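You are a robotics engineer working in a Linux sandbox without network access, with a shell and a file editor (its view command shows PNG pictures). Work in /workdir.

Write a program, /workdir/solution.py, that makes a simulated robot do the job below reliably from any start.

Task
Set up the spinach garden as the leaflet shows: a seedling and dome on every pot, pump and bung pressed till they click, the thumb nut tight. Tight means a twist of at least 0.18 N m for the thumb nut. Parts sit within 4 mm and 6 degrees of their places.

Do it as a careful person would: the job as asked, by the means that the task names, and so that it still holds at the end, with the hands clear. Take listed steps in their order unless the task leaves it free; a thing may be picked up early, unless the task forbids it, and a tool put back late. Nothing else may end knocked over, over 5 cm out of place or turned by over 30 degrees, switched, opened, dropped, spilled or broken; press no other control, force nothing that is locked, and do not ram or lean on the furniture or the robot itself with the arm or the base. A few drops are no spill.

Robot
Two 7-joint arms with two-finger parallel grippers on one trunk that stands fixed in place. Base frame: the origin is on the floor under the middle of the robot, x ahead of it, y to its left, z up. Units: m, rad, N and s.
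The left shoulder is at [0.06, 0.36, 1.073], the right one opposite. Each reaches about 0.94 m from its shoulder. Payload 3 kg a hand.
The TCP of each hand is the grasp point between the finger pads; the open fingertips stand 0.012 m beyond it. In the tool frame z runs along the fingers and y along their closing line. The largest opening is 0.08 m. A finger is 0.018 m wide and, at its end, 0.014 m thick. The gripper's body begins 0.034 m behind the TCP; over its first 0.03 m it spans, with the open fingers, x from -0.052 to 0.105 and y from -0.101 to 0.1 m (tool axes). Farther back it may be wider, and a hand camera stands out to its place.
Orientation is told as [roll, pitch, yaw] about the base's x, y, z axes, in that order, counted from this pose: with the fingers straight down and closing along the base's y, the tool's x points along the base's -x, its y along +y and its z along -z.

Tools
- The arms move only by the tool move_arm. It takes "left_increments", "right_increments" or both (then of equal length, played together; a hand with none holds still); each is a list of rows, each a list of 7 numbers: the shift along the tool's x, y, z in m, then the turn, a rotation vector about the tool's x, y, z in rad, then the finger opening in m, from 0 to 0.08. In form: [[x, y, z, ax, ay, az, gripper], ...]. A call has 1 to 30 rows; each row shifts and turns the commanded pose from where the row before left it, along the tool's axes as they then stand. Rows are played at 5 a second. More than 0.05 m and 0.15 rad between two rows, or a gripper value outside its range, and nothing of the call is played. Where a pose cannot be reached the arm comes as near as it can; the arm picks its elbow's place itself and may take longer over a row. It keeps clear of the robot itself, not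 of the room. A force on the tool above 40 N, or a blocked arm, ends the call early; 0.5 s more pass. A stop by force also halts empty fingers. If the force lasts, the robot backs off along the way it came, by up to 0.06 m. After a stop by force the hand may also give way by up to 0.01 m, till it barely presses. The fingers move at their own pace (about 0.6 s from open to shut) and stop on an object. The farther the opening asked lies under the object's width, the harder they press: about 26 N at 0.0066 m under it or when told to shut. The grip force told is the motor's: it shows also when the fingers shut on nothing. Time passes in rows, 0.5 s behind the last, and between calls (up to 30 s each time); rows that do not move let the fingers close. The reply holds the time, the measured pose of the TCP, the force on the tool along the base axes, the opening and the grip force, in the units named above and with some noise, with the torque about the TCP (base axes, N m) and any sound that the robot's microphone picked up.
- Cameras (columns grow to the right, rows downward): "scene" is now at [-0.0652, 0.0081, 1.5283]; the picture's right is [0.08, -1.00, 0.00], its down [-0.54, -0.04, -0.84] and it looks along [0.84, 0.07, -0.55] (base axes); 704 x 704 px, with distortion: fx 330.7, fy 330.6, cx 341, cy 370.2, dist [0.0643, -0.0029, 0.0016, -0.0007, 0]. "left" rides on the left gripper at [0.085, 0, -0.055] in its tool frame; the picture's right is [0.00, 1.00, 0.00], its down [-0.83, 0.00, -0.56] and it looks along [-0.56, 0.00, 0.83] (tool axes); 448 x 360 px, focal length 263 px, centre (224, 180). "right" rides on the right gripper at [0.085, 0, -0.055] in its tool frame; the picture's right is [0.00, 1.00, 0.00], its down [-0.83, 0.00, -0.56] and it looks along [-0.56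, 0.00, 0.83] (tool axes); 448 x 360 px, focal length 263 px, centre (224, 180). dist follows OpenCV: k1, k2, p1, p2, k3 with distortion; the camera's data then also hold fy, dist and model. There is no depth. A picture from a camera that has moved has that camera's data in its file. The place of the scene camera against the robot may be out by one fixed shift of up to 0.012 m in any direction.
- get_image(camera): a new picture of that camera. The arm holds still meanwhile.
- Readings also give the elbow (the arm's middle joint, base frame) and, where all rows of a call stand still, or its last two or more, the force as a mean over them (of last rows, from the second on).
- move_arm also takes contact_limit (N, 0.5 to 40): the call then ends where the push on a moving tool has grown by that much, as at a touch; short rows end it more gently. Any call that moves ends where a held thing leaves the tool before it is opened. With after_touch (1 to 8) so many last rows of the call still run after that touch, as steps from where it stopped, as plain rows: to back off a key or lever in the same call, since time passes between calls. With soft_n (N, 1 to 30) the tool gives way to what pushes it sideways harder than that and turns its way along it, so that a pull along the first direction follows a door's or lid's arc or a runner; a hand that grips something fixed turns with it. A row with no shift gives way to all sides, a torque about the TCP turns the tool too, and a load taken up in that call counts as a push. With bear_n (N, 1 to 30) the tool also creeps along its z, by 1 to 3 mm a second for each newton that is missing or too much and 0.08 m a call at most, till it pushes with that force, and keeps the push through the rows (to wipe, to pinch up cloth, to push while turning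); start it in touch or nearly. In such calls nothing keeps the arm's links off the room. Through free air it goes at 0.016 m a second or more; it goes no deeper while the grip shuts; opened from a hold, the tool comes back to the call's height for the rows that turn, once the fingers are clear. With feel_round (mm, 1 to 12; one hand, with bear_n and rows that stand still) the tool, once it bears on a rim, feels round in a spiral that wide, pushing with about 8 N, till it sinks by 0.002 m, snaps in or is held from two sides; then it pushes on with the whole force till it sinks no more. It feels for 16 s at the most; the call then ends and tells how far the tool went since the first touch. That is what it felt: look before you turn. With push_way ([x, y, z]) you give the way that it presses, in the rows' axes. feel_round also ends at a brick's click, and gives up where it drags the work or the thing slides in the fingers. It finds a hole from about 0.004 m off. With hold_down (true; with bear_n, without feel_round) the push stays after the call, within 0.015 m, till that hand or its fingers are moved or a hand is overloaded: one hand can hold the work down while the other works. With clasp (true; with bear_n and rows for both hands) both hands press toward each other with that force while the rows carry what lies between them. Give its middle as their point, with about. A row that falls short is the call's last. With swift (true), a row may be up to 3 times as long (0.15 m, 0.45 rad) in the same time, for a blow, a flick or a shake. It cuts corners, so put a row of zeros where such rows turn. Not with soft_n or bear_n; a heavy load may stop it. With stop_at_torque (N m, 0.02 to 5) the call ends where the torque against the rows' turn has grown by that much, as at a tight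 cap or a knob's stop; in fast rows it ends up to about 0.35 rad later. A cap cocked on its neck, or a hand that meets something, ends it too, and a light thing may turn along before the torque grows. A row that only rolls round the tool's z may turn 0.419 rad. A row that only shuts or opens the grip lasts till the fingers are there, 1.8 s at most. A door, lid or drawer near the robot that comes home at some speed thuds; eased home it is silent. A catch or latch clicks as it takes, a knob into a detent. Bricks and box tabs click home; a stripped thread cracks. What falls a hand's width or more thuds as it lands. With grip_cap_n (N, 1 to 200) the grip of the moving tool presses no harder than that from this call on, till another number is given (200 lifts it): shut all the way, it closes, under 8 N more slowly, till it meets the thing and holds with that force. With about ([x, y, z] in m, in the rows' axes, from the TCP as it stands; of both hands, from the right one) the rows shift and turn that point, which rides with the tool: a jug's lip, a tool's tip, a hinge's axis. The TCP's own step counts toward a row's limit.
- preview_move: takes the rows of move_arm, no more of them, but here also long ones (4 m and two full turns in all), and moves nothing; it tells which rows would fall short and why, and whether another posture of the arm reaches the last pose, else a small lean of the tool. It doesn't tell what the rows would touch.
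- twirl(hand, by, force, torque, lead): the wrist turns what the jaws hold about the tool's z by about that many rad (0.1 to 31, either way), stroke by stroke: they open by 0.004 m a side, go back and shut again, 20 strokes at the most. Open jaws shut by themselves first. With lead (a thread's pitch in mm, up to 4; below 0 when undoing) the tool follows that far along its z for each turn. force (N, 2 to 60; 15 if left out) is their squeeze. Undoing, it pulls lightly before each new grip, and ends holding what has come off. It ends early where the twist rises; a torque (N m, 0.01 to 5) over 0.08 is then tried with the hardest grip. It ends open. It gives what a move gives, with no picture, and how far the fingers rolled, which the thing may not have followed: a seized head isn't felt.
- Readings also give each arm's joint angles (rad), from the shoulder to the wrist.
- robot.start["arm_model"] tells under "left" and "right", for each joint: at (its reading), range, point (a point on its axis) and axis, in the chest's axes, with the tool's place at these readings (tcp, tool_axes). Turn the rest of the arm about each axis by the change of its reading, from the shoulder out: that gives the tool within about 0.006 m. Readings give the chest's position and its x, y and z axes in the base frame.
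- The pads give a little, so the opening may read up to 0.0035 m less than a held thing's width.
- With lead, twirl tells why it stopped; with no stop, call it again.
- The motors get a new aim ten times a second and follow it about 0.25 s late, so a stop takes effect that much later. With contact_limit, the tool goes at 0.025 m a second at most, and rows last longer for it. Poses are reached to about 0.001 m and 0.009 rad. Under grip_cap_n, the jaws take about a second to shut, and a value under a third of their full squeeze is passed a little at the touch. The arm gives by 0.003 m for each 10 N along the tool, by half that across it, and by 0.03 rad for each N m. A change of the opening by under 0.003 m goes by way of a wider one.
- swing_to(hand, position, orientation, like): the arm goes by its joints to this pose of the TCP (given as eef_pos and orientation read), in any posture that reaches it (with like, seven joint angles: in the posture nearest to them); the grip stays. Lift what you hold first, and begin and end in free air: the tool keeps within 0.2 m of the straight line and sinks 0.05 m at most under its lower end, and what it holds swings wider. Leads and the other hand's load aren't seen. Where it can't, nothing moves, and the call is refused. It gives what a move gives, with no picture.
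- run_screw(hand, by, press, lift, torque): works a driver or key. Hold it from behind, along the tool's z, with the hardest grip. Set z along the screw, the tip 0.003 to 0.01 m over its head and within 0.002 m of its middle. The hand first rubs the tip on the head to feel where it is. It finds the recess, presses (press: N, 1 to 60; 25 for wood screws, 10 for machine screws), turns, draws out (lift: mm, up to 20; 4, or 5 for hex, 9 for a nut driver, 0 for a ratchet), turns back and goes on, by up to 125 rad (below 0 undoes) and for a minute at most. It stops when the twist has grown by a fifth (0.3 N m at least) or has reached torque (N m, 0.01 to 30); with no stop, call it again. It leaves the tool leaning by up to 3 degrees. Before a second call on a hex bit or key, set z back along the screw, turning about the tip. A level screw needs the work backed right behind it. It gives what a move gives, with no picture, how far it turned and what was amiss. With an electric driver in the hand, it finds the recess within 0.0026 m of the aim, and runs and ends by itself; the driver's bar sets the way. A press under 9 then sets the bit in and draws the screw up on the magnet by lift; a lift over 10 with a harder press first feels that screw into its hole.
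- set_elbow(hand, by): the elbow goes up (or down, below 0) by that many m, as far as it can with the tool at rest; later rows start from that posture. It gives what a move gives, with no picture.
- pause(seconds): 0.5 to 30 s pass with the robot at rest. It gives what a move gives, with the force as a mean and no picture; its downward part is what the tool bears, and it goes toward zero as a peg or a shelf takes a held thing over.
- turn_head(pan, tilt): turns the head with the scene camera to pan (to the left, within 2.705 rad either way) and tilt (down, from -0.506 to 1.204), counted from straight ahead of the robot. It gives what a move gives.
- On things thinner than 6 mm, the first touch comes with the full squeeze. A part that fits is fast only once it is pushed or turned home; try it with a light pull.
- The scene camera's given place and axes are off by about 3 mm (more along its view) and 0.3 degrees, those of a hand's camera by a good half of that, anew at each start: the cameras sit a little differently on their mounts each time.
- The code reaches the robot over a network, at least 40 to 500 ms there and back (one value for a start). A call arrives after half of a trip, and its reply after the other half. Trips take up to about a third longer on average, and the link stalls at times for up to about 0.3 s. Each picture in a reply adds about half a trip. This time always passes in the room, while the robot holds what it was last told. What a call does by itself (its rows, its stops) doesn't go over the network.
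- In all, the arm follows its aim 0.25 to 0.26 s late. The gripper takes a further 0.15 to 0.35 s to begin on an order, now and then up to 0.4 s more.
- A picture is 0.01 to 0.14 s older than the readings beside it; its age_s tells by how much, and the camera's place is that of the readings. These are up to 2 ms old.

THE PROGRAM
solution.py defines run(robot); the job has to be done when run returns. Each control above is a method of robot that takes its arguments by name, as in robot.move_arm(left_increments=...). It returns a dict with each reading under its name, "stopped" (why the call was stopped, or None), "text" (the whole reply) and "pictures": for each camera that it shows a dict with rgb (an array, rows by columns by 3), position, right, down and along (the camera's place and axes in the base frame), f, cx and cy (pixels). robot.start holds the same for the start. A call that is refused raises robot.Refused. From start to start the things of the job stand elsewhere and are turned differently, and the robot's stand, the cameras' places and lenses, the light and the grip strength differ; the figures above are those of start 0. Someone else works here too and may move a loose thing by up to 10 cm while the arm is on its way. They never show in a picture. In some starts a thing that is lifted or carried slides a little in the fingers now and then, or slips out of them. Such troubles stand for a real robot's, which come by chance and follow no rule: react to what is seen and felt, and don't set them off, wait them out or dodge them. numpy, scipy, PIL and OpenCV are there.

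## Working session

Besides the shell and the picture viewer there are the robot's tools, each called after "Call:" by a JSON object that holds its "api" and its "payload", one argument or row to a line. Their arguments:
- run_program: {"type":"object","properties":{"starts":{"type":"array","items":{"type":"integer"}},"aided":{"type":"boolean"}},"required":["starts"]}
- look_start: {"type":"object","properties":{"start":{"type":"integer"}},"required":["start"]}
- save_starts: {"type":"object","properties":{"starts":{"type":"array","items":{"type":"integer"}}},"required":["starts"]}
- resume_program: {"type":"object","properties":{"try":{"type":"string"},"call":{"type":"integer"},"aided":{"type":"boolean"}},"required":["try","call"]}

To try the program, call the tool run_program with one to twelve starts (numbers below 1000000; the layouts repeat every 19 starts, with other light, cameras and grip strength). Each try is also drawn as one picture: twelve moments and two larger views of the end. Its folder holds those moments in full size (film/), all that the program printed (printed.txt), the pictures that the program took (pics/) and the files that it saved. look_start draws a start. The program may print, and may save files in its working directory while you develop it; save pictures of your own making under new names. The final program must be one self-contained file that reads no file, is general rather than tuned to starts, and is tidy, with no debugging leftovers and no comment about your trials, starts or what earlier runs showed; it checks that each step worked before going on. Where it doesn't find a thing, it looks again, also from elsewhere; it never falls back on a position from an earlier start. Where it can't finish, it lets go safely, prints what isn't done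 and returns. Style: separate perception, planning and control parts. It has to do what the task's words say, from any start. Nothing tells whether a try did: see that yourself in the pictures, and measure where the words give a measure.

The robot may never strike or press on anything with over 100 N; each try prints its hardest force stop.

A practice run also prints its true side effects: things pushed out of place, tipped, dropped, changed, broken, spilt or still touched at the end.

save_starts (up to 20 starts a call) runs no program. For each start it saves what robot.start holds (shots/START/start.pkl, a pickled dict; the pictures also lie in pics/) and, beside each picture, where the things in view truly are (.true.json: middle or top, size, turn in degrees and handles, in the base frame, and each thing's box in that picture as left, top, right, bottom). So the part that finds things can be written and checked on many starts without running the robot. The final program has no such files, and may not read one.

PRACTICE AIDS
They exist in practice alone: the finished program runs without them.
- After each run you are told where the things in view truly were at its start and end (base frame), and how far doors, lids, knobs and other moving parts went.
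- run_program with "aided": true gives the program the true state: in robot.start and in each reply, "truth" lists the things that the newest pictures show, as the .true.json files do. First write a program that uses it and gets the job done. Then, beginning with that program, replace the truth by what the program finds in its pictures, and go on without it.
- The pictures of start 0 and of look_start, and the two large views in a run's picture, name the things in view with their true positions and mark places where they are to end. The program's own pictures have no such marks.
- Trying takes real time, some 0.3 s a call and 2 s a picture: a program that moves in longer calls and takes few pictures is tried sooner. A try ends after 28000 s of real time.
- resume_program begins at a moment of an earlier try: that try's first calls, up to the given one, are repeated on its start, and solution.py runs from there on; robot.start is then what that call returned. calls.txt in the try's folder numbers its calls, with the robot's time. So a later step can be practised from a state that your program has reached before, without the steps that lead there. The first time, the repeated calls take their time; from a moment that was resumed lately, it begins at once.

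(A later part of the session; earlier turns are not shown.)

```bash
cd /workdir; cat src/d_planning.py
```

```text
# =============================================================================
# Planning
# =============================================================================

SHOULDERS = {"left": np.array([0.06, 0.36, 1.073]), "right": np.array([0.06, -0.36, 1.073])}
UPPER_ARM, FOREARM, FOREARM_KINK = 0.3266, 0.3928, 0.2116
WRIST_DEPTH, WRIST_OFFSET = 0.207, 0.088
EASY_STRETCH, FULL_STRETCH = 0.70, 0.715
TIP = 12 * MM           # from the TCP to the fingertips
FINGER_ROOM = 14 * MM   # by which the fingers open wider than a part
WAY_MARGIN = 12 * MM    # kept under hand and part on their way
MOST_LEAN = 0.8         # of a tool that takes or sets down a fallen part
TOPPLED, UPSIDE_DOWN = 0.7, 2.5     # tilts between which a part lies


class Posture:
    """An arm with its elbow on top and its tool at a pose, or at each of an array of places."""

    def __init__(self, side, tool):
        fingers, base = tool.R[:, 2], tool @ (0, 0, -WRIST_DEPTH) - SHOULDERS[side]
        forearm = base * (1, 1, 0)
        for _ in range(3):
            hinge = unit(np.cross(forearm, fingers))
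            wrist = base - WRIST_OFFSET * np.cross(fingers, hinge)
            stretch, ahead = np.linalg.norm(wrist, axis=-1, keepdims=True), unit(wrist * (1, 1, 0))
            fold = np.arccos(np.minimum((stretch ** 2 + FOREARM ** 2 - UPPER_ARM ** 2) / (2 * stretch * FOREARM), 1))
            slope = np.arcsin(wrist[..., 2:] / stretch) - fold - FOREARM_KINK
            forearm = np.cos(slope) * ahead + np.sin(slope) * (0, 0, 1)
        self.stretch, self.sideways = stretch[..., 0], np.cross((0, 0, 1), ahead)
        self.wrist, self.forearm, self.hinge = wrist + SHOULDERS[side], forearm, hinge
        self.twist = np.arccos(np.clip((self.sideways * hinge).sum(-1), -1, 1))
        self.bend = np.arccos(forearm @ fingers)
        self.roll = wrap(np.arctan2(np.cross(hinge, tool.R[:, 1]) @ fingers, hinge @ tool.R[:, 1]) + 0.8) - 0.8

    def is_sound(self, stretch):
        """Whether the joints are within their ranges, and the wrist far from straight, where it would flip over."""
        return (self.stretch <= stretch) & (self.twist < 1.4) & (self.bend > 0.33) & (-3.45 < self.roll) & (self.roll < 1.95)

    def wrist_points(self):
        fork = self.wrist + 0.08 * self.hinge
        return np.vstack([KNUCKLE + middle for middle in (self.wrist, fork, fork - 0.1 * self.forearm)])


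def can_reach(side, tool):
    """Whether an arm can take a pose, with its hand clear of the wall."""
    return bool(Posture(side, tool).is_sound(FULL_STRETCH) and (tool @ hand_shape(WIDE_OPEN).hull)[:, 1].min() > WALL)


def arm_points(side, tool, opening, spare=0):
    """Points of the hand and the wrist in the frame of a tool at this pose."""
    return np.vstack([hand_points(opening, spare), tool.inverse() @ Posture(side, tool).wrist_points()])


def lean_to_reach(side, point, yaw, least=0.0, most=0.5):
    """The smallest lean ahead with which the arm reaches a point at ease."""
    for lean in np.arange(least, most, 0.025):
        if Posture(side, tool_pose(point, yaw, lean)).stretch <= EASY_STRETCH:
            return float(lean)
    return most


def viewpoint(side, target, distance, yaw=0.0, lean=0.0):
    """Tool pose from which the hand camera has a point in its middle; leaning more if reach asks for it."""
    while True:
        camera = tool_pose((0, 0, 0), yaw, lean) @ CAMERA
        tool = tool_pose(np.asarray(target) - distance * camera.R[:, 2] - camera.p, yaw, lean)
        if yaw != 0 or lean > 0.5 or Posture(side, tool).stretch <= EASY_STRETCH:
            return tool
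        lean += 0.05


class Relief:
    """Heights of the table and of all that stands on it, on a grid."""

    CORNER, CELL, CELLS = np.array([0.3, -0.8]), 2 * MM, np.array([450, 800])

    def __init__(self, things):
        self.exact = np.full(self.CELLS, TABLE)
        for shape, pose in things:
            points = pose @ shape.skin(1.4 * MM if shape.radius < 0.2 else 1.9 * MM)
            np.maximum.at(self.exact, self.cells(points), points[:, 2])
        self.padded = cv2.dilate(self.exact, np.ones((5, 5)))

    def cells(self, points):
        index = np.clip(((points[..., :2] - self.CORNER) / self.CELL).astype(int), 0, self.CELLS - 1)
        return index[..., 0], index[..., 1]

    def depths(self, points, padded=False):
        """How far each point lies under the surface; `padded` makes all things 4 mm wider each side."""
        return (self.padded if padded else self.exact)[self.cells(points)] - points[..., 2]

    def clear_height(self, tool, body):
        """The lowest height at which a tool, with these points in its frame, is clear of everything."""
        return float(self.depths(tool.at_height(0) @ body, padded=True).max())

    def clear_heights(self, axes, body, xs, ys):
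        """That height for a tool with given axes near each node of a grid."""
        points = body @ axes.T
        points = points[np.argsort(points[:, 2])]
        underside = points[np.unique(np.round(points[:, :2] / 0.008) @ (1000, 1), return_index=True)[1]]
        nodes = np.stack(np.meshgrid(xs, ys, [0.0], indexing="ij"), -1)
        return cv2.dilate(self.depths(nodes + underside, padded=True).max(-1), np.ones((3, 3)))

    def crowding(self, side, tool, opening):
        """How much of the hand would meet something at this pose, and how much would come close."""
        points = tool @ arm_points(side, tool, opening)
        return [int((self.depths(points, padded) > 0).sum()) for padded in (False, True)]

    def rest(self, shape, pose, shifts=np.zeros((1, 3))):
        """The level shifts of a part, each with the rise or drop that sets it down on the surface."""
        points = pose @ shape.skin(shape.radius / 12)
        points = points[points[:, 2] <= np.median(points[:, 2])]
        points = points[:: max(1, len(points) // 150)]
        return np.c_[shifts[:, :2], self.depths(points + shifts[:, None] * (1, 1, 0)).max(1)]


def plan_route(side, start, goal, body, load, relief, floor):
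    """Start, two corners and goal of a route that is short and low, and takes the load over clear ground.

    The hand turns between the two corners.
    """
    pitch, turn = 0.01, np.linalg.norm(tool_angles(goal) - tool_angles(start))
    xs = np.arange(0.46, 0.97, pitch)
    ys = np.arange(max(min(start.p[1], goal.p[1]) - 0.1, -0.56), max(start.p[1], goal.p[1]) + 0.1, pitch)
    x, y = np.meshgrid(xs, ys, indexing="ij")
    costs = []
    for share in np.linspace(0, 1, 2 + int(turn / 0.4)):
        axes = turning(start, goal, share)
        heights = np.maximum(relief.clear_heights(axes, body, xs, ys) + WAY_MARGIN, floor)
        cost = heights - floor + 0.03 + 1.0 * (y + (body @ axes[1]).min() < WALL)
        cost += 0.5 * ~Posture(side, Pose(np.dstack([x, y, heights]), axes)).is_sound(EASY_STRETCH + 0.005)
        if len(load) and side == "right":
            outline = load @ axes.T * (1, 1, 0)
            cost += 0.15 * (relief.clear_heights(np.eye(3), outline, xs, ys) > TABLE + 0.03)
            cost += 0.3 * (x + outline[:, 0].mean() < TABLE_FRONT + 0.065)
        costs.append(cost)

    def leg(a, b, cost, least=0.0):
        points = a[..., None, :] + (np.arange(24)[:, None] + 0.5) / 24 * (b - a)[..., None, :]
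        nodes = np.clip(np.round((points - (xs[0], ys[0])) / pitch).astype(int), 0, np.array(cost.shape) - 1)
        length = np.linalg.norm(b - a, axis=-1)
        return cost[nodes[..., 0], nodes[..., 1]].mean(-1) * np.maximum(length, least) + 4e-4 * (length > 0)

    corners = np.vstack([start.p[:2], goal.p[:2], np.dstack([x, y])[2::3, ::3].reshape(-1, 2)])
    total = (leg(corners[0], corners, costs[0])[:, None] + leg(corners, corners[1], costs[-1])
             + leg(corners[:, None], corners, np.max(costs, axis=0), 0.04 * turn))
    return corners[[0, *np.unravel_index(total.argmin(), total.shape), 1]], turn


def plan_way(side, start, goal, opening, load, relief, floor):
    """Tool poses from over the start to over the goal, above `floor` only where the points of hand and load need it."""
    route, turn = plan_route(side, start, goal, np.vstack([hand_points(opening, 8), load]), load, relief, floor)
    poses = [start]
    for index, (a, b) in enumerate(zip(route, route[1:])):
        rows = int(np.ceil(max(np.linalg.norm(b - a) / 0.033, turn / 0.12 * (index == 1))))
        for share in np.linspace(0, 1, 4 * rows + 1)[1:]:
            poses.append(Pose([*(a + share * (b - a)), 0], turning(start, goal, np.clip(index - 1 + share, 0, 1))))
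    needed, cruising, levels = [], [], np.linspace(floor, min(floor, goal.p[2]), 10)
    for pose in poses:
        stretch = Posture(side, Pose([pose.at_height(level).p for level in levels], pose.R)).stretch
        cruising.append(max(levels[stretch < EASY_STRETCH], default=levels[-1]))
        body = np.vstack([arm_points(side, pose.at_height(cruising[-1]), opening, 8), load])
        needed.append(relief.clear_height(pose, body) + WAY_MARGIN)
    heights = np.maximum(ndimage.maximum_filter1d(needed, 9), cruising)[::4]
    heights = ndimage.grey_closing(np.r_[[start.p[2]] * 3, heights, [goal.p[2]] * 3], 3)[3:-3]
    heights = np.maximum(heights, np.minimum(np.maximum.accumulate(heights), goal.p[2]))
    return [pose.at_height(height) for pose, height in zip(poses[::4], heights)]


ANY_TURN = sorted(np.arange(-15, 17) * np.pi / 16, key=abs)
QUARTER_TURNS, HALF_TURNS, NO_TURN = [0.0, -QUARTER, QUARTER, np.pi], [0.0, np.pi], [0.0]


class Handling:
    """How a kind of part is held and set in. Lengths are given in mm.

    point: where the TCP goes, in the part's frame; width: the part's width there;
    yaw, lean: of the tool against the part; top: height that open fingers must clear;
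    entry: how far over its seat the part first meets the rim of its place;
    hover: how far over its seat it is carried; play: how far off it may be and still go in;
    grips, seats: the turns of the part after which it can be held, and set in, the same way;
    squeeze: the most that the fingers may press on it, in N;
    waists: heights at which it can be held when it has fallen over; ends: those up to which it can be held lengthwise;
    wobble: the tilt from which it rights itself, in rad; 0 if it does not stand by itself.
    """

    def __init__(self, side, point, width, yaw, lean, top, entry, hover, play,
                 grips=ANY_TURN, seats=ANY_TURN, squeeze=200, waists=(), ends=(), wobble=0.0):
        self.side, self.yaw, self.lean, self.squeeze, self.wobble = side, yaw, lean, squeeze, wobble
        self.point, self.width, self.top = np.array(point) * MM, width * MM, top * MM
        self.entry, self.hover, self.play = entry * MM, hover * MM, play * MM
        self.grips, self.seats, self.waists, self.ends = grips, seats, np.array(waists) * MM, np.array(ends) * MM
        self.opening = self.width + FINGER_ROOM


HANDLING = {
    PUMP: Handling("right", (0, 0, 43.5), 9.8, 0, 0, 44, 8, 85, 1.2, seats=HALF_TURNS,
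                   waists=[25, 15], ends=[44, 30], wobble=0.5),
    DECK: Handling("left", (*DECK_HANDLE, 22), 11.4, -QUARTER, 0, 28, 10, 30, 0.8, HALF_TURNS, NO_TURN, wobble=1),
    STICK: Handling("right", (0, 0, 64.5), 18.4, 0, 0.15, 63, 50.5, 80, 0.9, waists=[65, 57, 25], ends=[63.5]),
    BUNG: Handling("right", (0, 0, 22), 33.4, 0, 0, 19, 8, 30, 0.9, waists=[22, 14, 9], ends=[19.5], wobble=0.55),
    POT: Handling("right", (0, 0, 49.3), 34.4, QUARTER, 0, 45, 32, 58, 2.0, waists=[52, 48, 19, 12], ends=[45.5], wobble=0.3),
    SEEDLING: Handling("right", (0, 0, 55.5), 24, QUARTER, 0, 70, 42, 62, 2.0, squeeze=12, waists=[46, 30, 14], wobble=0.12),
    DOME: Handling("right", (0, 0, 40), 44.2, QUARTER, 0, 50, 10, 48, 1.2, squeeze=10,
                   waists=[38, 24, 12], ends=[50.5], wobble=0.4),
    POST: Handling("right", (0, 0, 174), 17.5, 0, 0.3, 205, 50, 95, 0.9, QUARTER_TURNS, QUARTER_TURNS,
                   waists=[168, 130, 95, 50, 15]),
    LAMP: Handling("left", (46, 0, 16), 32.1, 0, 0.1, 18, 16.5, 45, 1.2, NO_TURN, NO_TURN, wobble=1),
    NUT: Handling("right", (0, 0, 17), 28.8, 0, 0, 16, 11, 45, 1.0, waists=[17, 10, 5], ends=[16.5], wobble=0.55),
}

# Heights of the seats in the tank's frame, in mm.
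PUMP_SEAT, DECK_SEAT, POST_SEAT = 8, LEDGE_HEIGHT, 26
BUNG_SEAT, STICK_SEAT, POT_SEAT = DECK_TOP - 7.8, DECK_TOP - 50.5, DECK_TOP - 32.2
SEEDLING_SEAT, DOME_SEAT, LAMP_SEAT = POT_SEAT + 3, POT_SEAT + 35.1, POST_SEAT + 175.4
NUT_SEAT = LAMP_SEAT + 18


class Step:
    """One part of the leaflet: its shape, which one of its kind, and its seat in the tank's frame."""

    def __init__(self, shape, place, height, number=0):
        self.shape, self.number, self.handling = shape, number, HANDLING[shape]
        self.seat = upright(place[0] * MM, place[1] * MM, height * MM)
        self.girth = self.handling.width if shape in (DECK, LAMP) else np.ptp(shape.hull[:, 1])
        self.name = shape.name + (f" {number + 1}" if len(TRAY_PLACES.get(shape, ())) > 1 else "")


def leaflet_steps():
    steps = [Step(PUMP, CRADLE, PUMP_SEAT), Step(DECK, (0, 0), DECK_SEAT),
             Step(STICK, STICK_HOLE, STICK_SEAT), Step(BUNG, BUNG_HOLE, BUNG_SEAT)]
    for shape, height in ((POT, POT_SEAT), (SEEDLING, SEEDLING_SEAT), (DOME, DOME_SEAT)):
        steps += [Step(shape, hole, height, number) for number, hole in enumerate(POT_HOLES)]
    return steps + [Step(POST, SOCKET, POST_SEAT), Step(LAMP, (SOCKET[0] - LAMP_HOLE[0], 0), LAMP_SEAT),
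                    Step(NUT, SOCKET, NUT_SEAT)]


class Layout:
    """Where everything is thought to be: loose parts in the base frame, fitted ones on their seats."""

    def __init__(self, steps, tank, tray, deck):
        self.tank, self.tray, self.mat = tank, tray, deck
        self.loose = {step: self.home(step) for step in steps}
        self.fitted = []

    def home(self, step):
        """Where the kit has a part laid out."""
        if step.shape is DECK:
            return self.mat
        if step.shape is LAMP:
            return (self.mat @ upright(0.152)).at_height(TABLE + LAMP_LEVEL)
        return self.tray @ upright(*np.array(TRAY_PLACES[step.shape][step.number]) * MM)

    def has(self, shape):
        return any(step.shape is shape for step in self.fitted)

    def tank_shape(self):
        return GARDEN if self.has(DECK) else TANK

    def parts(self, *but):
        """Shapes and poses of the loose parts, and of those fitted to the tank with its deck."""
        placed = {**self.loose, **{step: self.tank @ step.seat for step in self.fitted if step.shape is not DECK}}
        return [(step.shape, pose) for step, pose in placed.items() if step not in but]

    def things(self, *but):
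        return self.parts(*but) + [(self.tank_shape(), self.tank), (BARE_TRAY, self.tray)]

    def relief(self, *but, others=()):
        leaves = [(LEAVES, pose) for shape, pose in self.parts(*but) if shape is SEEDLING]
        return Relief([*self.things(*but), *leaves, (MAT, self.mat), *others])

    def spare_places(self, step):
        """Level places where a part might be set down: on the tray, the nearest to its own first, and on the table."""
        on_tray = [self.tray @ upright(x * MM, y * MM) for x in (10, 135, 203) for y in TRAY_COLUMNS]
        on_table = [self.work_place() @ upright(x, y) for x in (-0.01, 0.02, 0.18) for y in (0.0, -0.04, 0.04)]
        return sorted(on_tray, key=lambda place: apart(place, self.home(step))) + on_table

    def spots_to_search(self, step, hand):
        """Where to look for a part that has gone astray, given where the hand was when it was missed."""
        last, spots = self.loose[step].p, []
        lost = last if hand is None else hand.p
        for spot in (lost + np.clip((last - lost) / 2, -0.04, 0.04), last, self.tank.p, self.home(step).p):
            if all(np.hypot(*(spot - other)[:2]) > 0.08 for other in spots):
                spots.append(spot)
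        return spots

    def work_place(self):
        """Where the tank is worked on: square, between tray and mat, and within reach of both hands."""
        tray_edge, mat_edge = (self.tray @ (0.03, 0.137, 0))[1], (self.mat @ (-0.05, -0.135, 0))[1]
        y = min((tray_edge + mat_edge) / 2, tray_edge + 0.150)
        return upright(self.tray.p[0] + 0.03, y, TABLE, (self.tray.yaw + self.mat.yaw) / 4)

    def tank_is_astray(self):
        place = self.work_place()
        return apart(self.tank, place) > 0.04 or abs(self.tank.yaw - place.yaw) > 0.35

    def with_tank(self, place):
        other = copy.copy(self)
        other.tank = place
        return other

    def can_slide_tank(self, place, *but):
        """Whether the tank gets to a place without meeting a loose part or taking one along."""
        points = np.vstack([self.tray.p] + [pose @ step.shape.hull for step, pose in self.loose.items() if step not in but])
        return not any(TANK_BULK.fills(Pose(p, self.tank.R).inverse() @ points, 2 * MM).any()
                       for p in np.linspace(self.tank.p, place.p, 12))

    def roomier(self, *but):
        """Layouts in which the tank has been slid out of the way: ahead, or up to the table's edge."""
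        work = self.work_place()
        places = [work @ upright(0.19), work.moved(x=TABLE_FRONT + 0.08 - work.p[0])]
        return [self.with_tank(place) for place in places if apart(place, self.tank) > 0.02 and self.can_slide_tank(place, *but)]

    def tank_hold(self, goal):
        """Where the left TCP enters and where it bears to slide the tank to a place, in the tank's frame;
        and the least lean of the tool, which must not change while it holds the deck's handle."""
        if self.has(DECK):
            handle = MM * np.array([*DECK_HANDLE, DECK_TOP + 20])
            return handle, handle, max(lean_to_reach("left", tank @ handle, tank.yaw) for tank in (self.tank, goal))
        entry, bearing = (-100, -83) if goal.p[0] > self.tank.p[0] else (-40, -54)
        return MM * np.array([entry, 0, 68]), MM * np.array([bearing, 0, 68]), 0.0

    def uppermost(self):
        """The fitted parts on the deck that have nothing on them yet, and the lamp."""
        tops = {tuple(step.seat.p[:2]): step for step in self.fitted if step.shape not in (PUMP, DECK)}
        return list(tops.values())

    def review_poses(self):
        """Poses of the right hand from which its camera sees the whole garden."""
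        high = 0.08 * self.has(POST)
        return [tool_pose(self.tank @ (x, y, z + high), yaw, lean) for x, y, z, yaw, lean in (
            (-0.05, 0, 0.22, 0.0, 0.3), (0.02, -0.12, 0.26, QUARTER, 0.0), (-0.05, 0.08, 0.2, 0.0, 0.2))]

    def parking(self, side):
        """Where a hand waits, clear of the other one; from there the right camera sees the tank."""
        if side == "left":
            return tool_pose((self.mat.p[0] - 0.05, self.mat.p[1] + 0.06, TABLE + 0.25))
        return tool_pose(self.work_place().p + (0.03, -0.27, 0.29), QUARTER)


class Grasp:
    """A tool pose, the point of the part that it holds, the part's width there, and the opening that goes round it."""

    def __init__(self, tool, point, width, room=FINGER_ROOM):
        self.tool, self.point, self.width, self.opening = tool, point, width, width + room

    def is_like(self, other, turn=0.3):
        return turn_between(self.tool, other.tool) < turn and apart(self.tool, other.tool) < 0.012


def awkwardness(side, tool, opening, relief):
    """What speaks against a tool pose, the weightiest first: the arm cannot take it, things in the way, things close by."""
    return [False, *relief.crowding(side, tool, opening)] if can_reach(side, tool) else [True, 0, 0]


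def least_awkward(costs):
    """Index of the best choice; the first and natural one may have things close by."""
    return 0 if not any(costs[0][:-1]) else costs.index(min(costs))


def slant_of(grip):
    """The lean that has to be taken from a tool to have its part upright."""
    return float(np.arctan2(grip.R[0, 2], -grip.R[2, 2]))


def is_endwise(grip):
    return abs(grip.R[1, 2]) > 0.7


def standing_grasps(how, part):
    point, slant = part @ how.point, part.R @ rotation(z=-part.yaw)
    for room, turn in itertools.product((FINGER_ROOM, FINGER_ROOM / 2), how.grips):
        yaw = wrap(part.yaw + how.yaw + turn)
        lean = lean_to_reach(how.side, point, yaw, how.lean, 0.45) if abs(yaw) < 0.8 else 0.0
        yield Grasp(Pose(point, slant @ tool_pose(point, yaw, lean).R), how.point, how.width, room)


def closes_on(points, width):
    """Whether the pads would close to this width on a part, given by points in the tool frame."""
    pinched = points[(np.abs(points[:, 0]) < 8 * MM) & (points[:, 2] < TIP - 3 * MM)]
    return (len(pinched) > 0 and np.ptp(pinched[:, 1]) > width - 3 * MM
            and not hand_shape(round(width + 2 * MM, 3)).fills(points[::3], 0).any())


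def fallen_grasps(step, part, relief):
    """Grasps of a toppled part: across it, first those that come most from its top end, so that it can be stood up;
    then end to end."""
    how, shape, skin = step.handling, step.shape, step.shape.skin(1.4 * MM)
    toward, lies = np.arctan2(part.R[1, 2], part.R[0, 2]), part.tilt < UPSIDE_DOWN
    yaws = (toward, toward + np.pi) if lies else ANY_TURN[::2]
    tools = [tool_pose((0, 0, 0), yaw, lean) for yaw in yaws for lean in (-MOST_LEAN, -0.6, -0.3, 0.0, 0.25, 0.45)]
    tools.sort(key=lambda tool: round(tool.R[:, 2] @ part.R[:, 2], 2))
    holds = [(tool.R, z, np.abs(skin[:, 2] - min(z, how.top - 3 * MM)) < 1.5 * MM) for tool in tools for z in how.waists]
    holds += [(rotation(z=QUARTER) @ tool.R, end / 2, skin[:, 2] <= end) for tool in tools for end in how.ends if lies]
    for room, (axes, z, between) in itertools.product((FINGER_ROOM, FINGER_ROOM / 2), holds):
        point = np.array([0, 0, z])
        tool, waist = Pose(part @ point, axes), (skin[between] - point) @ part.R.T
        width, flank = np.ptp(waist @ axes[:, 1]) + 0.5 * MM, 0 if shape.is_round else np.abs(waist[:, 2]).max()
        rise = relief.depths(tool @ hand_points(width + room)).max() + 1.5 * MM
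        tool = tool.moved(z=np.clip(rise, 0, flank + 6.5 * MM))
        if closes_on(tool.inverse() @ part @ skin, width):
            yield Grasp(tool, point, width, room)


def plan_grasp(step, part, relief, failed=(), planned=None):
    """A grasp of a part from a side that is free, and unlike those that failed; None if it is out of reach.

    One that was planned before is kept unless another is much better.
    """
    how, choices, costs = step.handling, [], []
    for grasp in standing_grasps(how, part) if part.tilt < TOPPLED else fallen_grasps(step, part, relief):
        beyond, blocked, close = awkwardness(how.side, grasp.tool, grasp.opening, relief)
        weight = 0.5 if planned and grasp.is_like(planned, 0.1) else 1
        choices.append(grasp)
        costs.append([beyond, sum(map(grasp.is_like, failed)), int(weight * blocked), int(weight * close)])
        if not any(costs[-1]):
            break
    return choices[least_awkward(costs)] if costs and not min(costs)[0] else None


def plan_clearing(step, layout, failed):
    """A place for the tank where it is less in the way of taking a part; None if moving it would not help."""
    def obstruction(one):
        relief = one.relief(step)
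        grasp = plan_grasp(step, one.loose[step], relief, failed)
        return relief.crowding(step.handling.side, grasp.tool, grasp.opening)[0] if grasp else np.inf

    now = obstruction(layout) if step.handling.side == "right" else 0
    return next((other.tank for other in layout.roomier() if now and obstruction(other) < now / 2), None)


def headroom(step, part):
    """How far the open fingers must rise from their grasp to be clear of a part."""
    return step.handling.top + TIP - step.handling.point[2] + 0.03 * np.sin(part.tilt)


def squared_grip(how, point, tool, part):
    """The part's pose in the tool frame once the pads have squared it and centred this point of it."""
    grip = tool.inverse() @ part
    if is_endwise(grip):
        across = np.sign(grip.R[1, 2]) * grip.R[:, 2]
    elif how.grips is ANY_TURN:
        across = (0, 1, 0) - grip.R[1, 2] * grip.R[:, 2]
    else:
        across = max((grip.R @ rotation(z=how.yaw + turn) @ (0, 1, 0) for turn in how.grips), key=lambda axis: axis[1])
    R = rotation(*np.cross(across, (0, 1, 0))) @ grip.R
    return Pose((grip @ point) * (1, 0, 1) - R @ point, R)


def plan_seating(how, seat, grip, opening, relief):
    """A seat's pose, turned so that the hand that holds the part has room and reach; and whether it has."""
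    choices = sorted((seat @ upright(yaw=turn) for turn in how.seats),
                     key=lambda place: abs(heading(place @ grip.inverse()) - how.yaw))
    costs = [awkwardness(how.side, choice @ grip.inverse(), opening, relief) for choice in choices]
    best = least_awkward(costs)
    return choices[best], not any(costs[best][:2]) and -grip.R[2, 2] > np.cos(MOST_LEAN + 0.05)


def ways_to_rest(step, grasp, grip):
    """Standing, lying, tipped over, or as it was taken: for each way the tool's lean that has its part so,
    and the leans from which the part would settle into it."""
    how, slant = step.handling, slant_of(grip)
    lying = np.copysign(lying_tilt(step.shape), slant) - slant
    ways = [(-slant, how.wobble)] * (how.wobble > 0) + [(lying, 0.3), (lying, 0.8)]
    for settled, wobble in ways * (not is_endwise(grip)) + [(-tool_angles(grasp.tool)[1], 0)]:
        leans = dict.fromkeys(settled - np.clip(settled, -play, play) for play in np.linspace(0, wobble, 4))
        yield settled, [lean for lean in leans if abs(lean) < MOST_LEAN + 0.05]


def plan_setting_down(step, grasp, grip, layout, failed=()):
    """Where a held part can be set down so that it gets a better grip from there: the layout that has room for it,
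    and its pose as it touches down and once it has settled."""
    how, shape = step.handling, step.shape
    if how.side == "left":
        return layout, layout.home(step), layout.home(step)

    def on(spot, yaw, lean):
        R = tool_pose((0, 0, 0), yaw, lean).R @ grip.R
        return Pose(spot.p - R @ shape.middle, R).at_height(spot.p[2] - (shape.hull @ R[2]).min())

    def is_free(hold):
        return hold is not None and not any(awkwardness(how.side, hold.tool, hold.opening + 2 * MM, relief)[:2])

    choices = [(one, one.relief(step)) for one in [layout, *layout.roomier(step)]]
    yaws = sorted(np.arange(-4, 9) * np.pi / 8, key=lambda yaw: abs(yaw - QUARTER))
    for settled, leans in ways_to_rest(step, grasp, grip):
        for (one, relief), lean, spot, yaw in itertools.product(choices, leans, layout.spare_places(step), yaws):
            place, rest = on(spot, yaw, lean), on(spot, yaw, settled)
            letting_go = Grasp(place @ grip.inverse(), None, max(step.girth, grasp.width))
            if (relief.depths(rest @ shape.hull, padded=True).max() < MM and is_free(letting_go)
                    and not any(map(letting_go.is_like, failed))):
                lies = TOPPLED < rest.tilt < UPSIDE_DOWN
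                if is_free(next(fallen_grasps(step, rest, relief), None) if lies else plan_grasp(step, rest, relief)):
                    return one, place, rest
    raise Trouble("there is no room to set it down")


def next_offset(misses, play):
    """Where a hole most likely is, from where it was thought to be, given the offsets at which it was missed."""
    steps = np.arange(-12, 13) * play / 3
    grid = np.array([(x, y) for x in steps for y in steps])
    chance = (1 + (grid ** 2).sum(1) / (1.5 * play) ** 2) ** -2.0
    for miss in misses:
        chance[np.linalg.norm(grid - miss, axis=1) < play] *= 0.1
    within = np.linalg.norm(grid[:, None] - grid, axis=2) < 0.8 * play
    return grid[np.argmax(within @ chance)]
```

```bash
cd /workdir; cat src/e_arm.py; cat src/b_shapes.py
```

```text
# =============================================================================
# Control: one arm
# =============================================================================

ELBOW_PLAY = 0.08   # by which an elbow may stand beside the plane of shoulder and wrist
SLACK = 2.0         # grip force under which the fingers hold nothing fast


def rows_between(start, goal, opening, step):
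    """Rows of move_arm for a straight way from one tool pose to another."""
    shift, turn = goal.p - start.p, rotation_vector(start.R.T @ goal.R)
    count = int(max(1, np.ceil(np.linalg.norm(shift) / step), np.ceil(np.linalg.norm(turn) / 0.14)))
    return [[*map(float, (start.R @ rotation(*(turn * k / count))).T @ shift / count),
             *map(float, turn / count), float(opening)] for k in range(count)]


class Arm:
    """An arm with its gripper and its hand camera.

    Rows count from the commanded pose, round which the joints stick and slip. So that pose is
    kept as `aim`, and only drawn a little toward each reading.
    """

    def __init__(self, robot, side):
        self.robot, self.side = robot, side
        self.opening = WIDE_OPEN
        self.mount = Pose()
        self.clicked = False
        self.held_width = None
        self.note(robot.start)
        self.aim = self.pose

    def note(self, reply):
        def read(name):
            return reply[f"{self.side}_{name}"]

        self.pose = Pose(read("eef_pos"), Rotation.from_euler("xyz", read("orientation")).as_matrix() @ FINGERS_DOWN)
        self.width, self.squeeze = read("gripper_width"), read("gripper_force")
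        self.twist = -float(self.pose.R[:, 2] @ read("moment"))
        self.elbow, self.stopped = np.array(read("elbow")), reply.get("stopped")
        for sound in re.findall("snap|click|pop", str(reply.get("heard"))):
            self.clicked = sound != "pop"

    def play(self, rows, trim=0.0, **options):
        """Plays rows till one is stopped; `trim` is how far the aim is then drawn toward the reading."""
        for first in range(0, len(rows), 30):
            batch = rows[first:first + 30]
            self.note(self.robot.move_arm(**{f"{self.side}_increments": batch}, **options))
            for row in batch:
                self.aim = self.aim @ Pose(row[:3], rotation(*row[3:6]))
            if self.stopped or np.linalg.norm(self.pose.p - self.aim.p) > 0.008:
                self.aim = self.pose
            if self.held_width:
                self.check_hold()
            if self.stopped:
                return
        error = np.r_[self.pose.p - self.aim.p, rotation_vector(self.pose.R @ self.aim.R.T)]
        self.aim = self.aim.nudged(trim * error, Pose(self.aim.p))

    def check_hold(self):
        """Makes sure that there is still something between the fingers; slack ones are shut again first."""
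        stopped = self.stopped
        if self.squeeze < SLACK and "left the" not in str(stopped):
            self.note(self.robot.move_arm(**{f"{self.side}_increments": self.still(3)}))
            self.stopped = self.stopped or stopped
        if self.width < 0.25 * self.held_width or "left the" in str(self.stopped):
            self.held_width = None
            raise Trouble("it slipped out of the fingers")

    def still(self, count):
        return [[0.0] * 6 + [float(self.opening)]] * count

    def move(self, *goals, opening=None, step=0.04, rest=0):
        """Goes through free air by way of the given poses."""
        if opening is not None:
            self.opening = opening
        at, rows = self.aim, []
        for goal in goals:
            at, rows = goal, rows + rows_between(at, goal, self.opening, step)
        self.play(rows + self.still(rest), trim=0.12)
        if self.stopped or np.linalg.norm(self.pose.p - goals[-1].p) > 0.008:
            raise Trouble(f"the {self.side} arm did not get where it was sent ({self.stopped or 'out of reach'})")

    def follow(self, way, opening=None):
        """Goes along a way, bringing the elbow back on top where a change of the tool's lean has swung it aside."""
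        leg = []
        for pose in way:
            leg.append(pose)
            if pose is way[-1] or pose.R[:, 2] @ self.aim.R[:, 2] < 0.88:
                self.move(*leg, opening=opening, rest=2 * (pose is way[-1]))
                leg = []
                if abs((self.elbow - SHOULDERS[self.side]) @ Posture(self.side, self.pose).sideways) > ELBOW_PLAY:
                    self.note(self.robot.set_elbow(hand=self.side, by=0.1))

    def rise(self, height, step=0.02):
        self.move(self.aim.at_height(height), step=step)

    def descend(self, *legs, limit=3.0):
        """Goes straight down leg by leg, each a height and a row length; True if it touched something."""
        at, rows = self.aim, []
        for height, step in legs:
            if height < at.p[2]:
                rows += rows_between(at, at.at_height(height), self.opening, step)
                at = at.at_height(height)
        self.stopped = None
        self.play(rows, trim=0.3, contact_limit=limit)
        if self.stopped:
            self.aim = at.at_height(self.pose.p[2])
        return bool(self.stopped)

    def roll(self, angle, step, lead=0.0, **options):
        """Turns clockwise about the fingers' axis, following a thread of this pitch."""
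        count = int(np.ceil(abs(angle) / step))
        row = [0.0, 0.0, float(lead * angle / count / (2 * np.pi)), 0.0, 0.0, float(angle / count), float(self.opening)]
        self.play([row] * count + self.still(2), **options)

    def set_fingers(self, opening, squeeze=200):
        self.opening, self.held_width = opening, None
        self.play(self.still(1), grip_cap_n=squeeze)

    def grasp(self, width, squeeze=200):
        """Shuts the fingers on a thing of this width; on anything else they open again."""
        opening = self.opening
        self.set_fingers(0.0, squeeze)
        if not -5 * MM < self.width - width < 2.5 * MM:
            self.set_fingers(opening)
            raise Trouble("the fingers did not close on it")
        self.held_width = self.width

    def look(self):
        return View(self.robot.get_image(camera=self.side)["pictures"][self.side], self.width, self.mount)
# =============================================================================
# Shapes of the kit
# Each has its origin in the middle of its underside, x to its back, z up.
# =============================================================================

def line_samples(a, b, spacing=2 * MM, most=30):
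    """Points along a straight edge, and its direction at each."""
    a, b = np.asarray(a, float), np.asarray(b, float)
    length = np.linalg.norm(b - a)
    count = int(np.clip(length / spacing, 3, most))
    share = (np.arange(count) + 0.8) / (count + 0.6)
    return a + share[:, None] * (b - a), np.tile((b - a) / length, (count, 1))


class Block:
    """A box, or a box-shaped hole. `edges` names the crisp ones: top, bottom, sides."""

    def __init__(self, x, y, depth, width, low, high, edges="", hole=False):
        self.middle = np.array([x, y, (low + high) / 2]) * MM
        self.half = np.array([depth, width, high - low]) * MM / 2
        self.heights = np.array([low, high]) * MM
        self.edges, self.hole = edges, hole

    def contains(self, points, margin):
        return (np.abs(points - self.middle) < self.half - margin).all(-1)

    def samples(self, edges, eye):
        corners = [(1, 1), (1, -1), (-1, -1), (-1, 1), (1, 1)]
        ends = []
        for a, b in zip(corners, corners[1:]):
            ends += [((*a, 1), (*b, 1))] * ("t" in edges)
            ends += [((*a, -1), (*b, -1))] * ("b" in edges)
            ends += [((*a, -1), (*a, 1))] * ("s" in edges)
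        return [line_samples(self.middle + self.half * a, self.middle + self.half * b) for a, b in ends]


class Round:
    """An upright cylinder or cone, or such a hole."""

    def __init__(self, x, y, r_low, r_high, low, high, edges="", hole=False):
        self.axis = np.array([x, y]) * MM
        self.radii = np.array([r_low, r_high]) * MM
        self.heights = np.array([low, high]) * MM
        self.edges, self.hole = edges, hole

    def radius(self, z):
        (r0, r1), (z0, z1) = self.radii, self.heights
        return r0 + (z - z0) * (r1 - r0) / (z1 - z0)

    def contains(self, points, margin):
        z = points[..., 2]
        off = np.hypot(points[..., 0] - self.axis[0], points[..., 1] - self.axis[1])
        return (z > self.heights[0] + margin) & (z < self.heights[1] - margin) & (off < self.radius(z) - margin)

    def samples(self, edges, eye):
        found = []
        for name, r, z in zip("bt", self.radii, self.heights):
            if name in edges:
                a = np.linspace(0, 2 * np.pi, int(np.clip(np.pi * r / MM, 16, 48)), endpoint=False)
                points = np.c_[self.axis + r * np.c_[np.cos(a), np.sin(a)], np.full(len(a), z)]
                found.append((points, np.c_[-np.sin(a), np.cos(a), 0 * a]))
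        if "s" in edges:
            dx, dy = eye[:2] - self.axis
            spread = np.arccos(np.clip(self.radius(eye[2]) / max(np.hypot(dx, dy), MM), -1, 1))
            for a in np.arctan2(dy, dx) + np.array([spread, -spread]):
                out = np.array([np.cos(a), np.sin(a)])
                found.append(line_samples(*[(*(self.axis + r * out), z) for r, z in zip(self.radii, self.heights)]))
        return found


class Shape:
    """Solids and holes, laid on each other in order; the edges of `inner` pieces show through its walls."""

    SIGHT_STEPS = np.r_[np.arange(0.8, 12, 0.8), np.arange(12, 130, 2.5)] * MM

    def __init__(self, name, pieces, colour=None, spots=(), is_round=False, inner=()):
        self.name, self.pieces, self.is_round, self.inner = name, pieces, is_round, inner
        self.colour, self.spots = colour, np.array(spots, float).reshape(-1, 3) * MM
        self.hull = np.vstack([points for piece in pieces if not piece.hole
                               for points, _ in piece.samples("tbs", np.array([1.0, 0, 0]))])
        self.middle = (self.hull.min(0) + self.hull.max(0)) / 2
        self.radius = float(np.linalg.norm(self.hull - self.middle, axis=1).max())

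    def fills(self, points, margin):
        solid = np.zeros(points.shape[:-1], bool)
        for piece in self.pieces:
            if piece.hole:
                solid &= ~piece.contains(points, -abs(margin))
            else:
                solid |= piece.contains(points, margin)
        return solid

    @functools.cache
    def skin(self, spacing):
        """Points all over the surface."""
        axes = [np.linspace(low, high, int((high - low) / spacing) + 2) for low, high in zip(self.hull.min(0), self.hull.max(0))]
        axes[2] = np.union1d(axes[2], [piece.heights for piece in self.pieces])
        grid = np.stack(np.meshgrid(*axes, indexing="ij"), -1)
        solid = self.fills(grid, -1e-6)
        return grid[solid & ~ndimage.binary_erosion(solid)]

    def hides(self, points, eye):
        """Which points this shape covers from the eye (all in the shape's frame)."""
        sight = unit(eye - points)
        return self.fills(points[:, None] + sight[:, None] * self.SIGHT_STEPS[:, None], 0.2 * MM).any(1)

    def outline(self, eye):
        """Edge points seen from the eye, and the edges' directions there."""
        found = [edge for piece in self.pieces for edge in piece.samples(piece.edges, eye)]
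        points, directions = (np.vstack(column) for column in zip(*found))
        seen = ~self.hides(points, eye)
        found = [(points[seen], directions[seen])] + [edge for piece in self.inner for edge in piece.samples(piece.edges, eye)]
        return [np.vstack(column) for column in zip(*found)]


def ring(radius, z, count=8):
    return [(radius * np.cos(a), radius * np.sin(a), z) for a in np.linspace(0, 2 * np.pi, count, endpoint=False)]


POT_HOLES = [(20, y) for y in (84, 28, -28, -84)]
STICK_HOLE, BUNG_HOLE, DECK_HANDLE = (-38, 75), (-38, -75), (-38, 0)
CRADLE, SOCKET, LAMP_HOLE = (-36, 0), (87, 0), (68, 0)
RIM_HEIGHT, LEDGE_HEIGHT, DECK_TOP = 76, 66, 74

TANK_PIECES = [
    Block(0, 0, 144, 242, 0, RIM_HEIGHT, "ts"), Block(0, 0, 136.2, 234.2, LEDGE_HEIGHT, RIM_HEIGHT, "t", hole=True),
    Block(0, 0, 127, 225, 8, LEDGE_HEIGHT, hole=True),
    Block(*SOCKET, 30.2, 30.2, 0, RIM_HEIGHT, "t"), Block(*SOCKET, 18.7, 18.7, 20, RIM_HEIGHT, "t", hole=True)]
TANK = Shape("tank", TANK_PIECES + [
    Block(*CRADLE, 37.4, 47.3, 8, 16, "t"), Block(*CRADLE, 31.7, 41.7, 8, 16, hole=True)],
    "pale", [(x, y, RIM_HEIGHT) for x in (-70, 70) for y in (-90, -30, 30, 90)])


def deck_pieces(z, edges):
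    holes = [(*hole, 17) for hole in POT_HOLES] + [(*STICK_HOLE, 5.5), (*BUNG_HOLE, 12.6)]
    return ([Block(0, 0, 134, 232.2, z, z + 8, edges)]
            + [Round(x, y, r, r, z, z + 8, "t", hole=True) for x, y, r in holes]
            + [Block(*DECK_HANDLE, 11.4, 43, z + 8, z + 27.7)])


DECK_SPOTS = [(x, y) for x in (-58, -12, 55) for y in (-104, -52, 0, 52, 104)]
DECK = Shape("deck", deck_pieces(0, "t"), "green", [(*spot, 8) for spot in DECK_SPOTS])
GARDEN = Shape("tank with its deck", TANK_PIECES + deck_pieces(LEDGE_HEIGHT, ""), "green",
               [(*spot, DECK_TOP) for spot in DECK_SPOTS])
LAMP = Shape("lamp", [
    Block(0, 0, 65.2, 200.3, 2, 16, "t"), Block(58.2, 0, 51.2, 32.1, 0, 18, "ts"),
    Block(*LAMP_HOLE, 12.6, 12.6, 0, 18, "t", hole=True)],
    "pale", [(x, y, 16) for x in (-15, 15) for y in (-70, -25, 25, 70)])
PUMP = Shape("pump", [Block(0, 0, 29.2, 39.2, 0, 29.8, "tbs"), Round(0, 0, 4.9, 4.9, 29.8, 43.5, "ts")],
             "black", [(x, y, 29.6) for x in (-10, 10) for y in (-14, 14)])
BUNG = Shape("bung", [Round(0, 0, 10.3, 12, 0, 1.5, "b"), Round(0, 0, 12, 12, 1.5, 7.8, "tbs"),
                      Round(0, 0, 16.7, 16.7, 7.8, 19.1, "tbs")],
             "blue", ring(9, 19), is_round=True)
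STICK = Shape("level stick", [Round(0, 0, 4.7, 4.7, 0, 50.5, "bs"), Round(0, 0, 9.2, 9.2, 50.5, 63, "tbs")],
              "red", ring(4, 60), is_round=True)
POT = Shape("pot", [Round(0, 0, 14.4, 15.9, 0, 32.2, "bs"), Round(0, 0, 23.4, 23.4, 32.2, 35.1, "tb"),
                    Round(0, 0, 17.2, 17.2, 35.1, 45, "ts"), Round(0, 0, 13.3, 13.3, 3, 45, "t", hole=True)],
            "black", ring(15, 45), is_round=True)
SEEDLING = Shape("seedling", [Round(0, 0, 8.7, 10.9, 0.7, 5, "b"), Round(0, 0, 10.9, 12, 5, 51, "ts")],
                 "brown", ring(0, 42, 1) + ring(5, 40, 4), is_round=True)
LEAVES = Shape("leaves", [Round(0, 0, 15, 15, 56, 66)])
DOME = Shape("dome", [Round(0, 0, 22.2, 21.8, 0, 44, "bs"), Round(0, 0, 21.8, 16.1, 44, 50, "ts")],
             "pale", ring(9, 50), is_round=True, inner=[Round(0, 0, 19.1, 19.1, 0, 44, "b")])
POST = Shape("post", [Block(0, 0, 17.5, 17.5, 0, 175.4, "tbs"), Block(0, 0, 11.7, 11.7, 175.4, 191.7, "ts"),
                      Round(0, 0, 3, 3, 191.7, 204.5, "s")])
NUT = Shape("thumb nut", [Round(0, 0, 7, 7, 0, 3.5), Round(0, 0, 14.4, 14.4, 3.5, 16, "tbs"),
                          Round(0, 0, 2.8, 2.8, 0, 16, "t", hole=True)], "black", ring(8, 16), is_round=True)
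STANDS_ON_ITS_HEAD = (POT, DOME, BUNG, NUT)

# The kit's tray: where it holds its parts, from the middle of the row of pots.
TRAY_COLUMNS = (102, 34, -34, -102)
TRAY_PLACES = {
    POT: [(0, y) for y in TRAY_COLUMNS], SEEDLING: [(67, y) for y in TRAY_COLUMNS],
    DOME: [(135.2, y) for y in TRAY_COLUMNS], PUMP: [(203.2, -102)], NUT: [(203.2, -34)],
    BUNG: [(203.2, 34)], STICK: [(203.2, 102)], POST: [(270.4, 0)]}
TRAY = Shape("tray", [piece for y in TRAY_COLUMNS for piece in (
    Round(0, y, 23.4, 23.4, 32.2, 35.1, "t"), Round(0, y, 17.2, 17.2, 35.1, 45),
    Round(67, y, 15.4, 15.4, 0, 16, "ts"), Round(67, y, 11.2, 12, 16, 51, "s"),
    Round(135.2, y, 22.1, 22.1, 0, 44, "bs"))] + [
    Block(203.2, -102, 29.2, 39.2, 0, 29.6, "t"), Round(203.2, -34, 14.4, 14.4, 3.5, 16, "t"),
    Round(203.2, 34, 16.7, 16.7, 7.8, 19.1, "t"), Round(203.2, 102, 9.2, 9.2, 50.5, 63, "tbs"),
    Block(270.4, 0, 26.7, 26.7, 0, 34.3, "ts")], "black", [(0, y, 40) for y in TRAY_COLUMNS])

BARE_TRAY = Shape("bare tray", [
    Block(135.5, 0, 339, 274, -8, 0), *[Round(67, y, 15.4, 15.4, 0, 16) for y in TRAY_COLUMNS],
    Round(203.2, 102, 10, 10, 0, 25), Block(270.4, 0, 26.7, 26.7, 0, 34.3)])
TANK_BULK = Shape("room that the tank takes", [Block(0, 0, 144, 242, -10, 250), Block(*SOCKET, 30.2, 30.2, -10, 250)])
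MAT = Shape("mat", [Block(84, 0, 339, 280, -16, -8), *[Block(0, y, 110, 8, -8, 0) for y in (-42, 42)]])

# The room: the height of the table, the x of its front edge, and the y that the hand must keep to the wall.
TABLE, TABLE_FRONT, WALL = 0.74, 0.535, -0.565
# Heights over the table at which the kit is laid out.
TRAY_LEVEL, DECK_LEVEL, LAMP_LEVEL = 8 * MM, 16 * MM, 8 * MM


@functools.cache
def hand_shape(opening, spare=0):
    """The gripper with its camera in the tool frame; all but the fingers wider by `spare` mm each side."""
    half = opening / MM / 2
    fingers = [Block(0, side * (half + out), depth, width, low, high) for side in (-1, 1)
               for out, depth, width, low, high in ((7, 18, 14, -7, 12), (14, 20, 20, -20, -7), (22, 20, 22, -34, -20))]
    body = [Block(x, 0, depth + 2 * spare, width + 2 * spare, low, high) for x, depth, width, low, high in (
        (0, 44, 204, -150, -34), (-41, 24, 38, -84, -44), (88, 36, 32, -82, -44), (50, 60, 16, -95, -62))]
    return Shape("hand", fingers + body + [Round(0, 0, 46, 46, -150, -100), Round(0, 0, 55, 55, -250, -150)])


def hand_points(opening, spare=0):
    return hand_shape(round(opening, 3), spare).skin(4 * MM)


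# A joint of the wrist, about its middle.
KNUCKLE = 0.06 * np.vstack([ring(np.sin(a), -np.cos(a), 24) for a in np.linspace(0.15, 2.4, 10)])
```

```bash
cd /workdir; cat dev/log.sh dev/story.sh dev/sum.sh; ls runs | tail -8; sh dev/story.sh 043_start5 170 | tail -60
```

```text
#!/bin/bash
# log.sh RUN [width] : compact printed.txt
sed -e 's/"stopped in row \([0-9]*\)[^"]*as much as was asked[^"]*"/TOUCH\1/' -e "s/{'contact_limit': \([0-9.]*\)}/L\1/" -e 's/, / /g' -e 's/ ey[-0-9.]*//' -e 's/  */ /g' /workdir/runs/$1*/printed.txt | grep -v ' look v' | cut -c1-${2:-170}
#!/bin/bash
# story.sh RUN : outline of a try
for d in /workdir/runs/$1*; do echo "--- $(basename $d)"; grep -E '^(== |-- |TROUBLE|FAILED|ALL DONE|CRASH|STOPPED|   TRUE|    neighbours.*(\(|\[.[a-z]))|set_elbow|Error' $d/printed.txt | sed -e 's/  */ /g' -e 's/ (after call \([0-9]*\))/ #\1/' | uniq | awk '/^== /{if(n>1||b~/TROUBLE|hunt/) printf "%s", b; b=$0"\n"; n=0; next} {b=b $0"\n"; n++} END{printf "%s", b}' | cut -c1-${2:-150}; done
#!/bin/bash
# sum.sh RUNPREFIX : troubles, misses, slides per try
for d in /workdir/runs/$1*; do echo "--- $(basename $d)"; awk '/^== /{st=$0; sub(/== /,"",st); sub(/ \(after.*/,"",st)} /^missed/{c[st]++} /^TROUBLE|^FAILED|Trouble:|Error|ALL DONE|TRUE|^tight/{print substr($0,1,120) " " k} /^ *slid /{print st, r, $0, k} /^ *rest /{r=$2} /search r180/{if(st!="") h[st]++} /^ *#[0-9]/{k=$1} END{s=""; for(n in c) s=s n " x" c[n] "; "; t=""; for(n in h) t=t n " x" h[n] "; "; print "misses: " s " hunts: " t " calls " k}' $d/printed.txt | uniq; done
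042_start122
042_start123
042_start124
042_start125
043_start11
043_start2
043_start5
043_start8
-- hunt #224
 TRUE spinach seedling [0.753, -0.013, 0.752] -73.0 88
-- move_tank #228 [615. 9.7 740. ] y-0.8 t0.0
 TRUE spinach seedling [0.753, -0.013, 0.752] -73.0 88
 TRUE spinach seedling [0.752, -0.012, 0.752] -73.0 88
-- hover #240 [3.47 0. 0. ] z 46 w 21.8 part [721.6 -20.6 749.8] y18.7 t90.0 [False, 0, 25]
 TRUE spinach seedling [0.752, -0.012, 0.752] -73.0 88
 TRUE spinach seedling [0.752, -0.012, 0.752] -73.0 87
 TRUE spinach seedling [0.752, -0.012, 0.768] -73.0 87
-- set_down #248
 #251 t526.9 r set_elbow {'by': 0.1} p[617.1, -223.5, 787.1] o[0.003, 0.018, -1.178] F[0.0, -0.8, -0.3] M[0.02, 0.01, -0.02] w23.4/10.4 ey-0.28 q[0.2, 0.5, 1.3] ['right h
-- hover #254 [1.96 0.8 0. ] z 46 w 21.8 part [ 634.7 -265.8 760. ] y112.7 t90.0 [False, 0, 4]
 TRUE spinach seedling [0.621, -0.236, 0.76] 23.0 88
TROUBLE seedling 2 the fingers met something beside it
-- hover #261 [1.97 0.8 0. ] z 30 w 21.8 part [ 634.2 -266.5 760. ] y113.3 t90.0 [False, 0, 0]
 TRUE spinach seedling [0.621, -0.236, 0.76] 23.0 88
 TRUE spinach seedling [0.621, -0.236, 0.76] 23.0 87
 TRUE spinach seedling [0.621, -0.236, 0.775] 23.0 87
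-- set_down #269
 #272 t567.7 r set_elbow {'by': 0.1} p[623.3, -242.6, 833.8] o[-0.004, -0.318, 1.667] F[-0.1, -0.2, 0.2] M[-0.05, -0.02, -0.03] w23.4/10.9 ey-0.39 q[0.2, 0.5, -1.7] ['rig
 #274 t570.9 r set_elbow {'by': 0.1} p[624.3, -244.2, 804.8] o[-0.002, -0.653, 1.573] F[0.3, -0.6, 0.0] M[-0.01, -0.02, 0.02] w23.4/11.2 ey-0.41 q[0.8, 0.6, -2.2] ['right
-- hover #277 [ 3.15 -0. -0. ] z 56 w 24.0 part [ 624.8 -241.9 747.3] y90.2 t0.0 [False, 0, 0]
== dome 3 #356
-- hover #356 [ 1.51 -0. -0. ] z 40 w 44.2 part [ 745.8 -317.1 748. ] y-3.3 t0.0 [False, 0, 0]
TROUBLE dome 3 DROPPED at 0.76
-- hover #366 [ 1.51 -0. -0. ] z 40 w 44.2 part [ 744.9 -316.9 748. ] y-3.3 t0.0 [False, 0, 0]
-- hunt #368
-- hover #374 [ 2.69 -0. 0. ] z 40 w 44.2 part [751.8 -60.9 740. ] y-3.3 t0.0 [False, 0, 0]
== post #412
-- hover #412 [-0.06 -0.3 0. ] z 174 w 17.5 part [ 882.7 -291. 748. ] y-3.3 t0.0 [False, 0, 0]
TROUBLE post DROPPED at 0.92
-- hover #422 [-0.02 -0.3 0. ] z 174 w 17.5 part [ 881.5 -290.6 748. ] y-1.3 t0.0 [False, 0, 0]
-- hunt #424
 #426 t939.8 r set_elbow {'by': 0.1} p[636.2, -55.6, 1001.8] o[-0.002, -0.002, 0.003] F[-0.2, 0.0, 0.6] M[-0.02, -0.01, 0.0] w79.7/0.1 ey-0.22 q[0.2, 1.0, 0.3] ['right ha
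-- hover #427 [-0.03 -0.3 0. ] z 174 w 17.5 part [728.7 -54.7 740. ] y-1.9 t0.0 [False, 0, 0]
== lamp #446
-- hover #446 [ 0. -0.23 0. ] z 16 w 32.1 part [830.6 344.3 748. ] y0.1 t0.0 [False, 0, 0]
TROUBLE lamp DROPPED at 0.57
-- hover #457 [-0. -0.23 0. ] z 16 w 32.1 part [830.6 343.2 748. ] y-0.1 t0.0 [False, 0, 0]
-- hunt #459
-- hover #461 [-0.05 -0.25 0. ] z 16 w 32.1 part [798.9 123.3 746. ] y-3.1 t0.0 [False, 0, 0]
TROUBLE lamp it does not go in
-- set_down #535
TROUBLE lamp the left arm did not get where it was sent (stopped in row 13 (left hand): the arm was blocked (forearm on something outside); the commanded pose is now the 
-- set_down #537
TROUBLE lamp the left arm did not get where it was sent (stopped in row 3 (left hand): the arm was blocked (forearm on something outside); the commanded pose is now the m
-- set_down #539
TROUBLE lamp the left arm did not get where it was sent (stopped in row 3 (left hand): the arm was blocked (forearm on something outside); the commanded pose is now the m
-- set_down #541
TROUBLE lamp the left arm did not get where it was sent (stopped in row 3 (left hand): the arm was blocked (forearm on something outside); the commanded pose is now the m
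-- set_down #543
TROUBLE lamp the left arm did not get where it was sent (stopped in row 3 (left hand): the arm was blocked (forearm on something outside); the commanded pose is now the m
-- set_down #545
TROUBLE lamp the left arm did not get where it was sent (stopped in row 3 (left hand): the arm was blocked (forearm on something outside); the commanded pose is now the m
-- set_down #547
TROUBLE lamp the left arm did not get where it was sent (stopped in row 3 (left hand): the arm was blocked (forearm on something outside); the commanded pose is now the m
-- set_down #549
TROUBLE lamp the left arm did not get where it was sent (stopped in row 3 (left hand): the arm was blocked (forearm on something outside); the commanded pose is now the m
FAILED ~~~~~~~~~^^^^^^^^^^^^^^^^^^^^^^^^^^^^^^^^^^^^^^^^^^^^^^^^^^^
-- set_down #552
```

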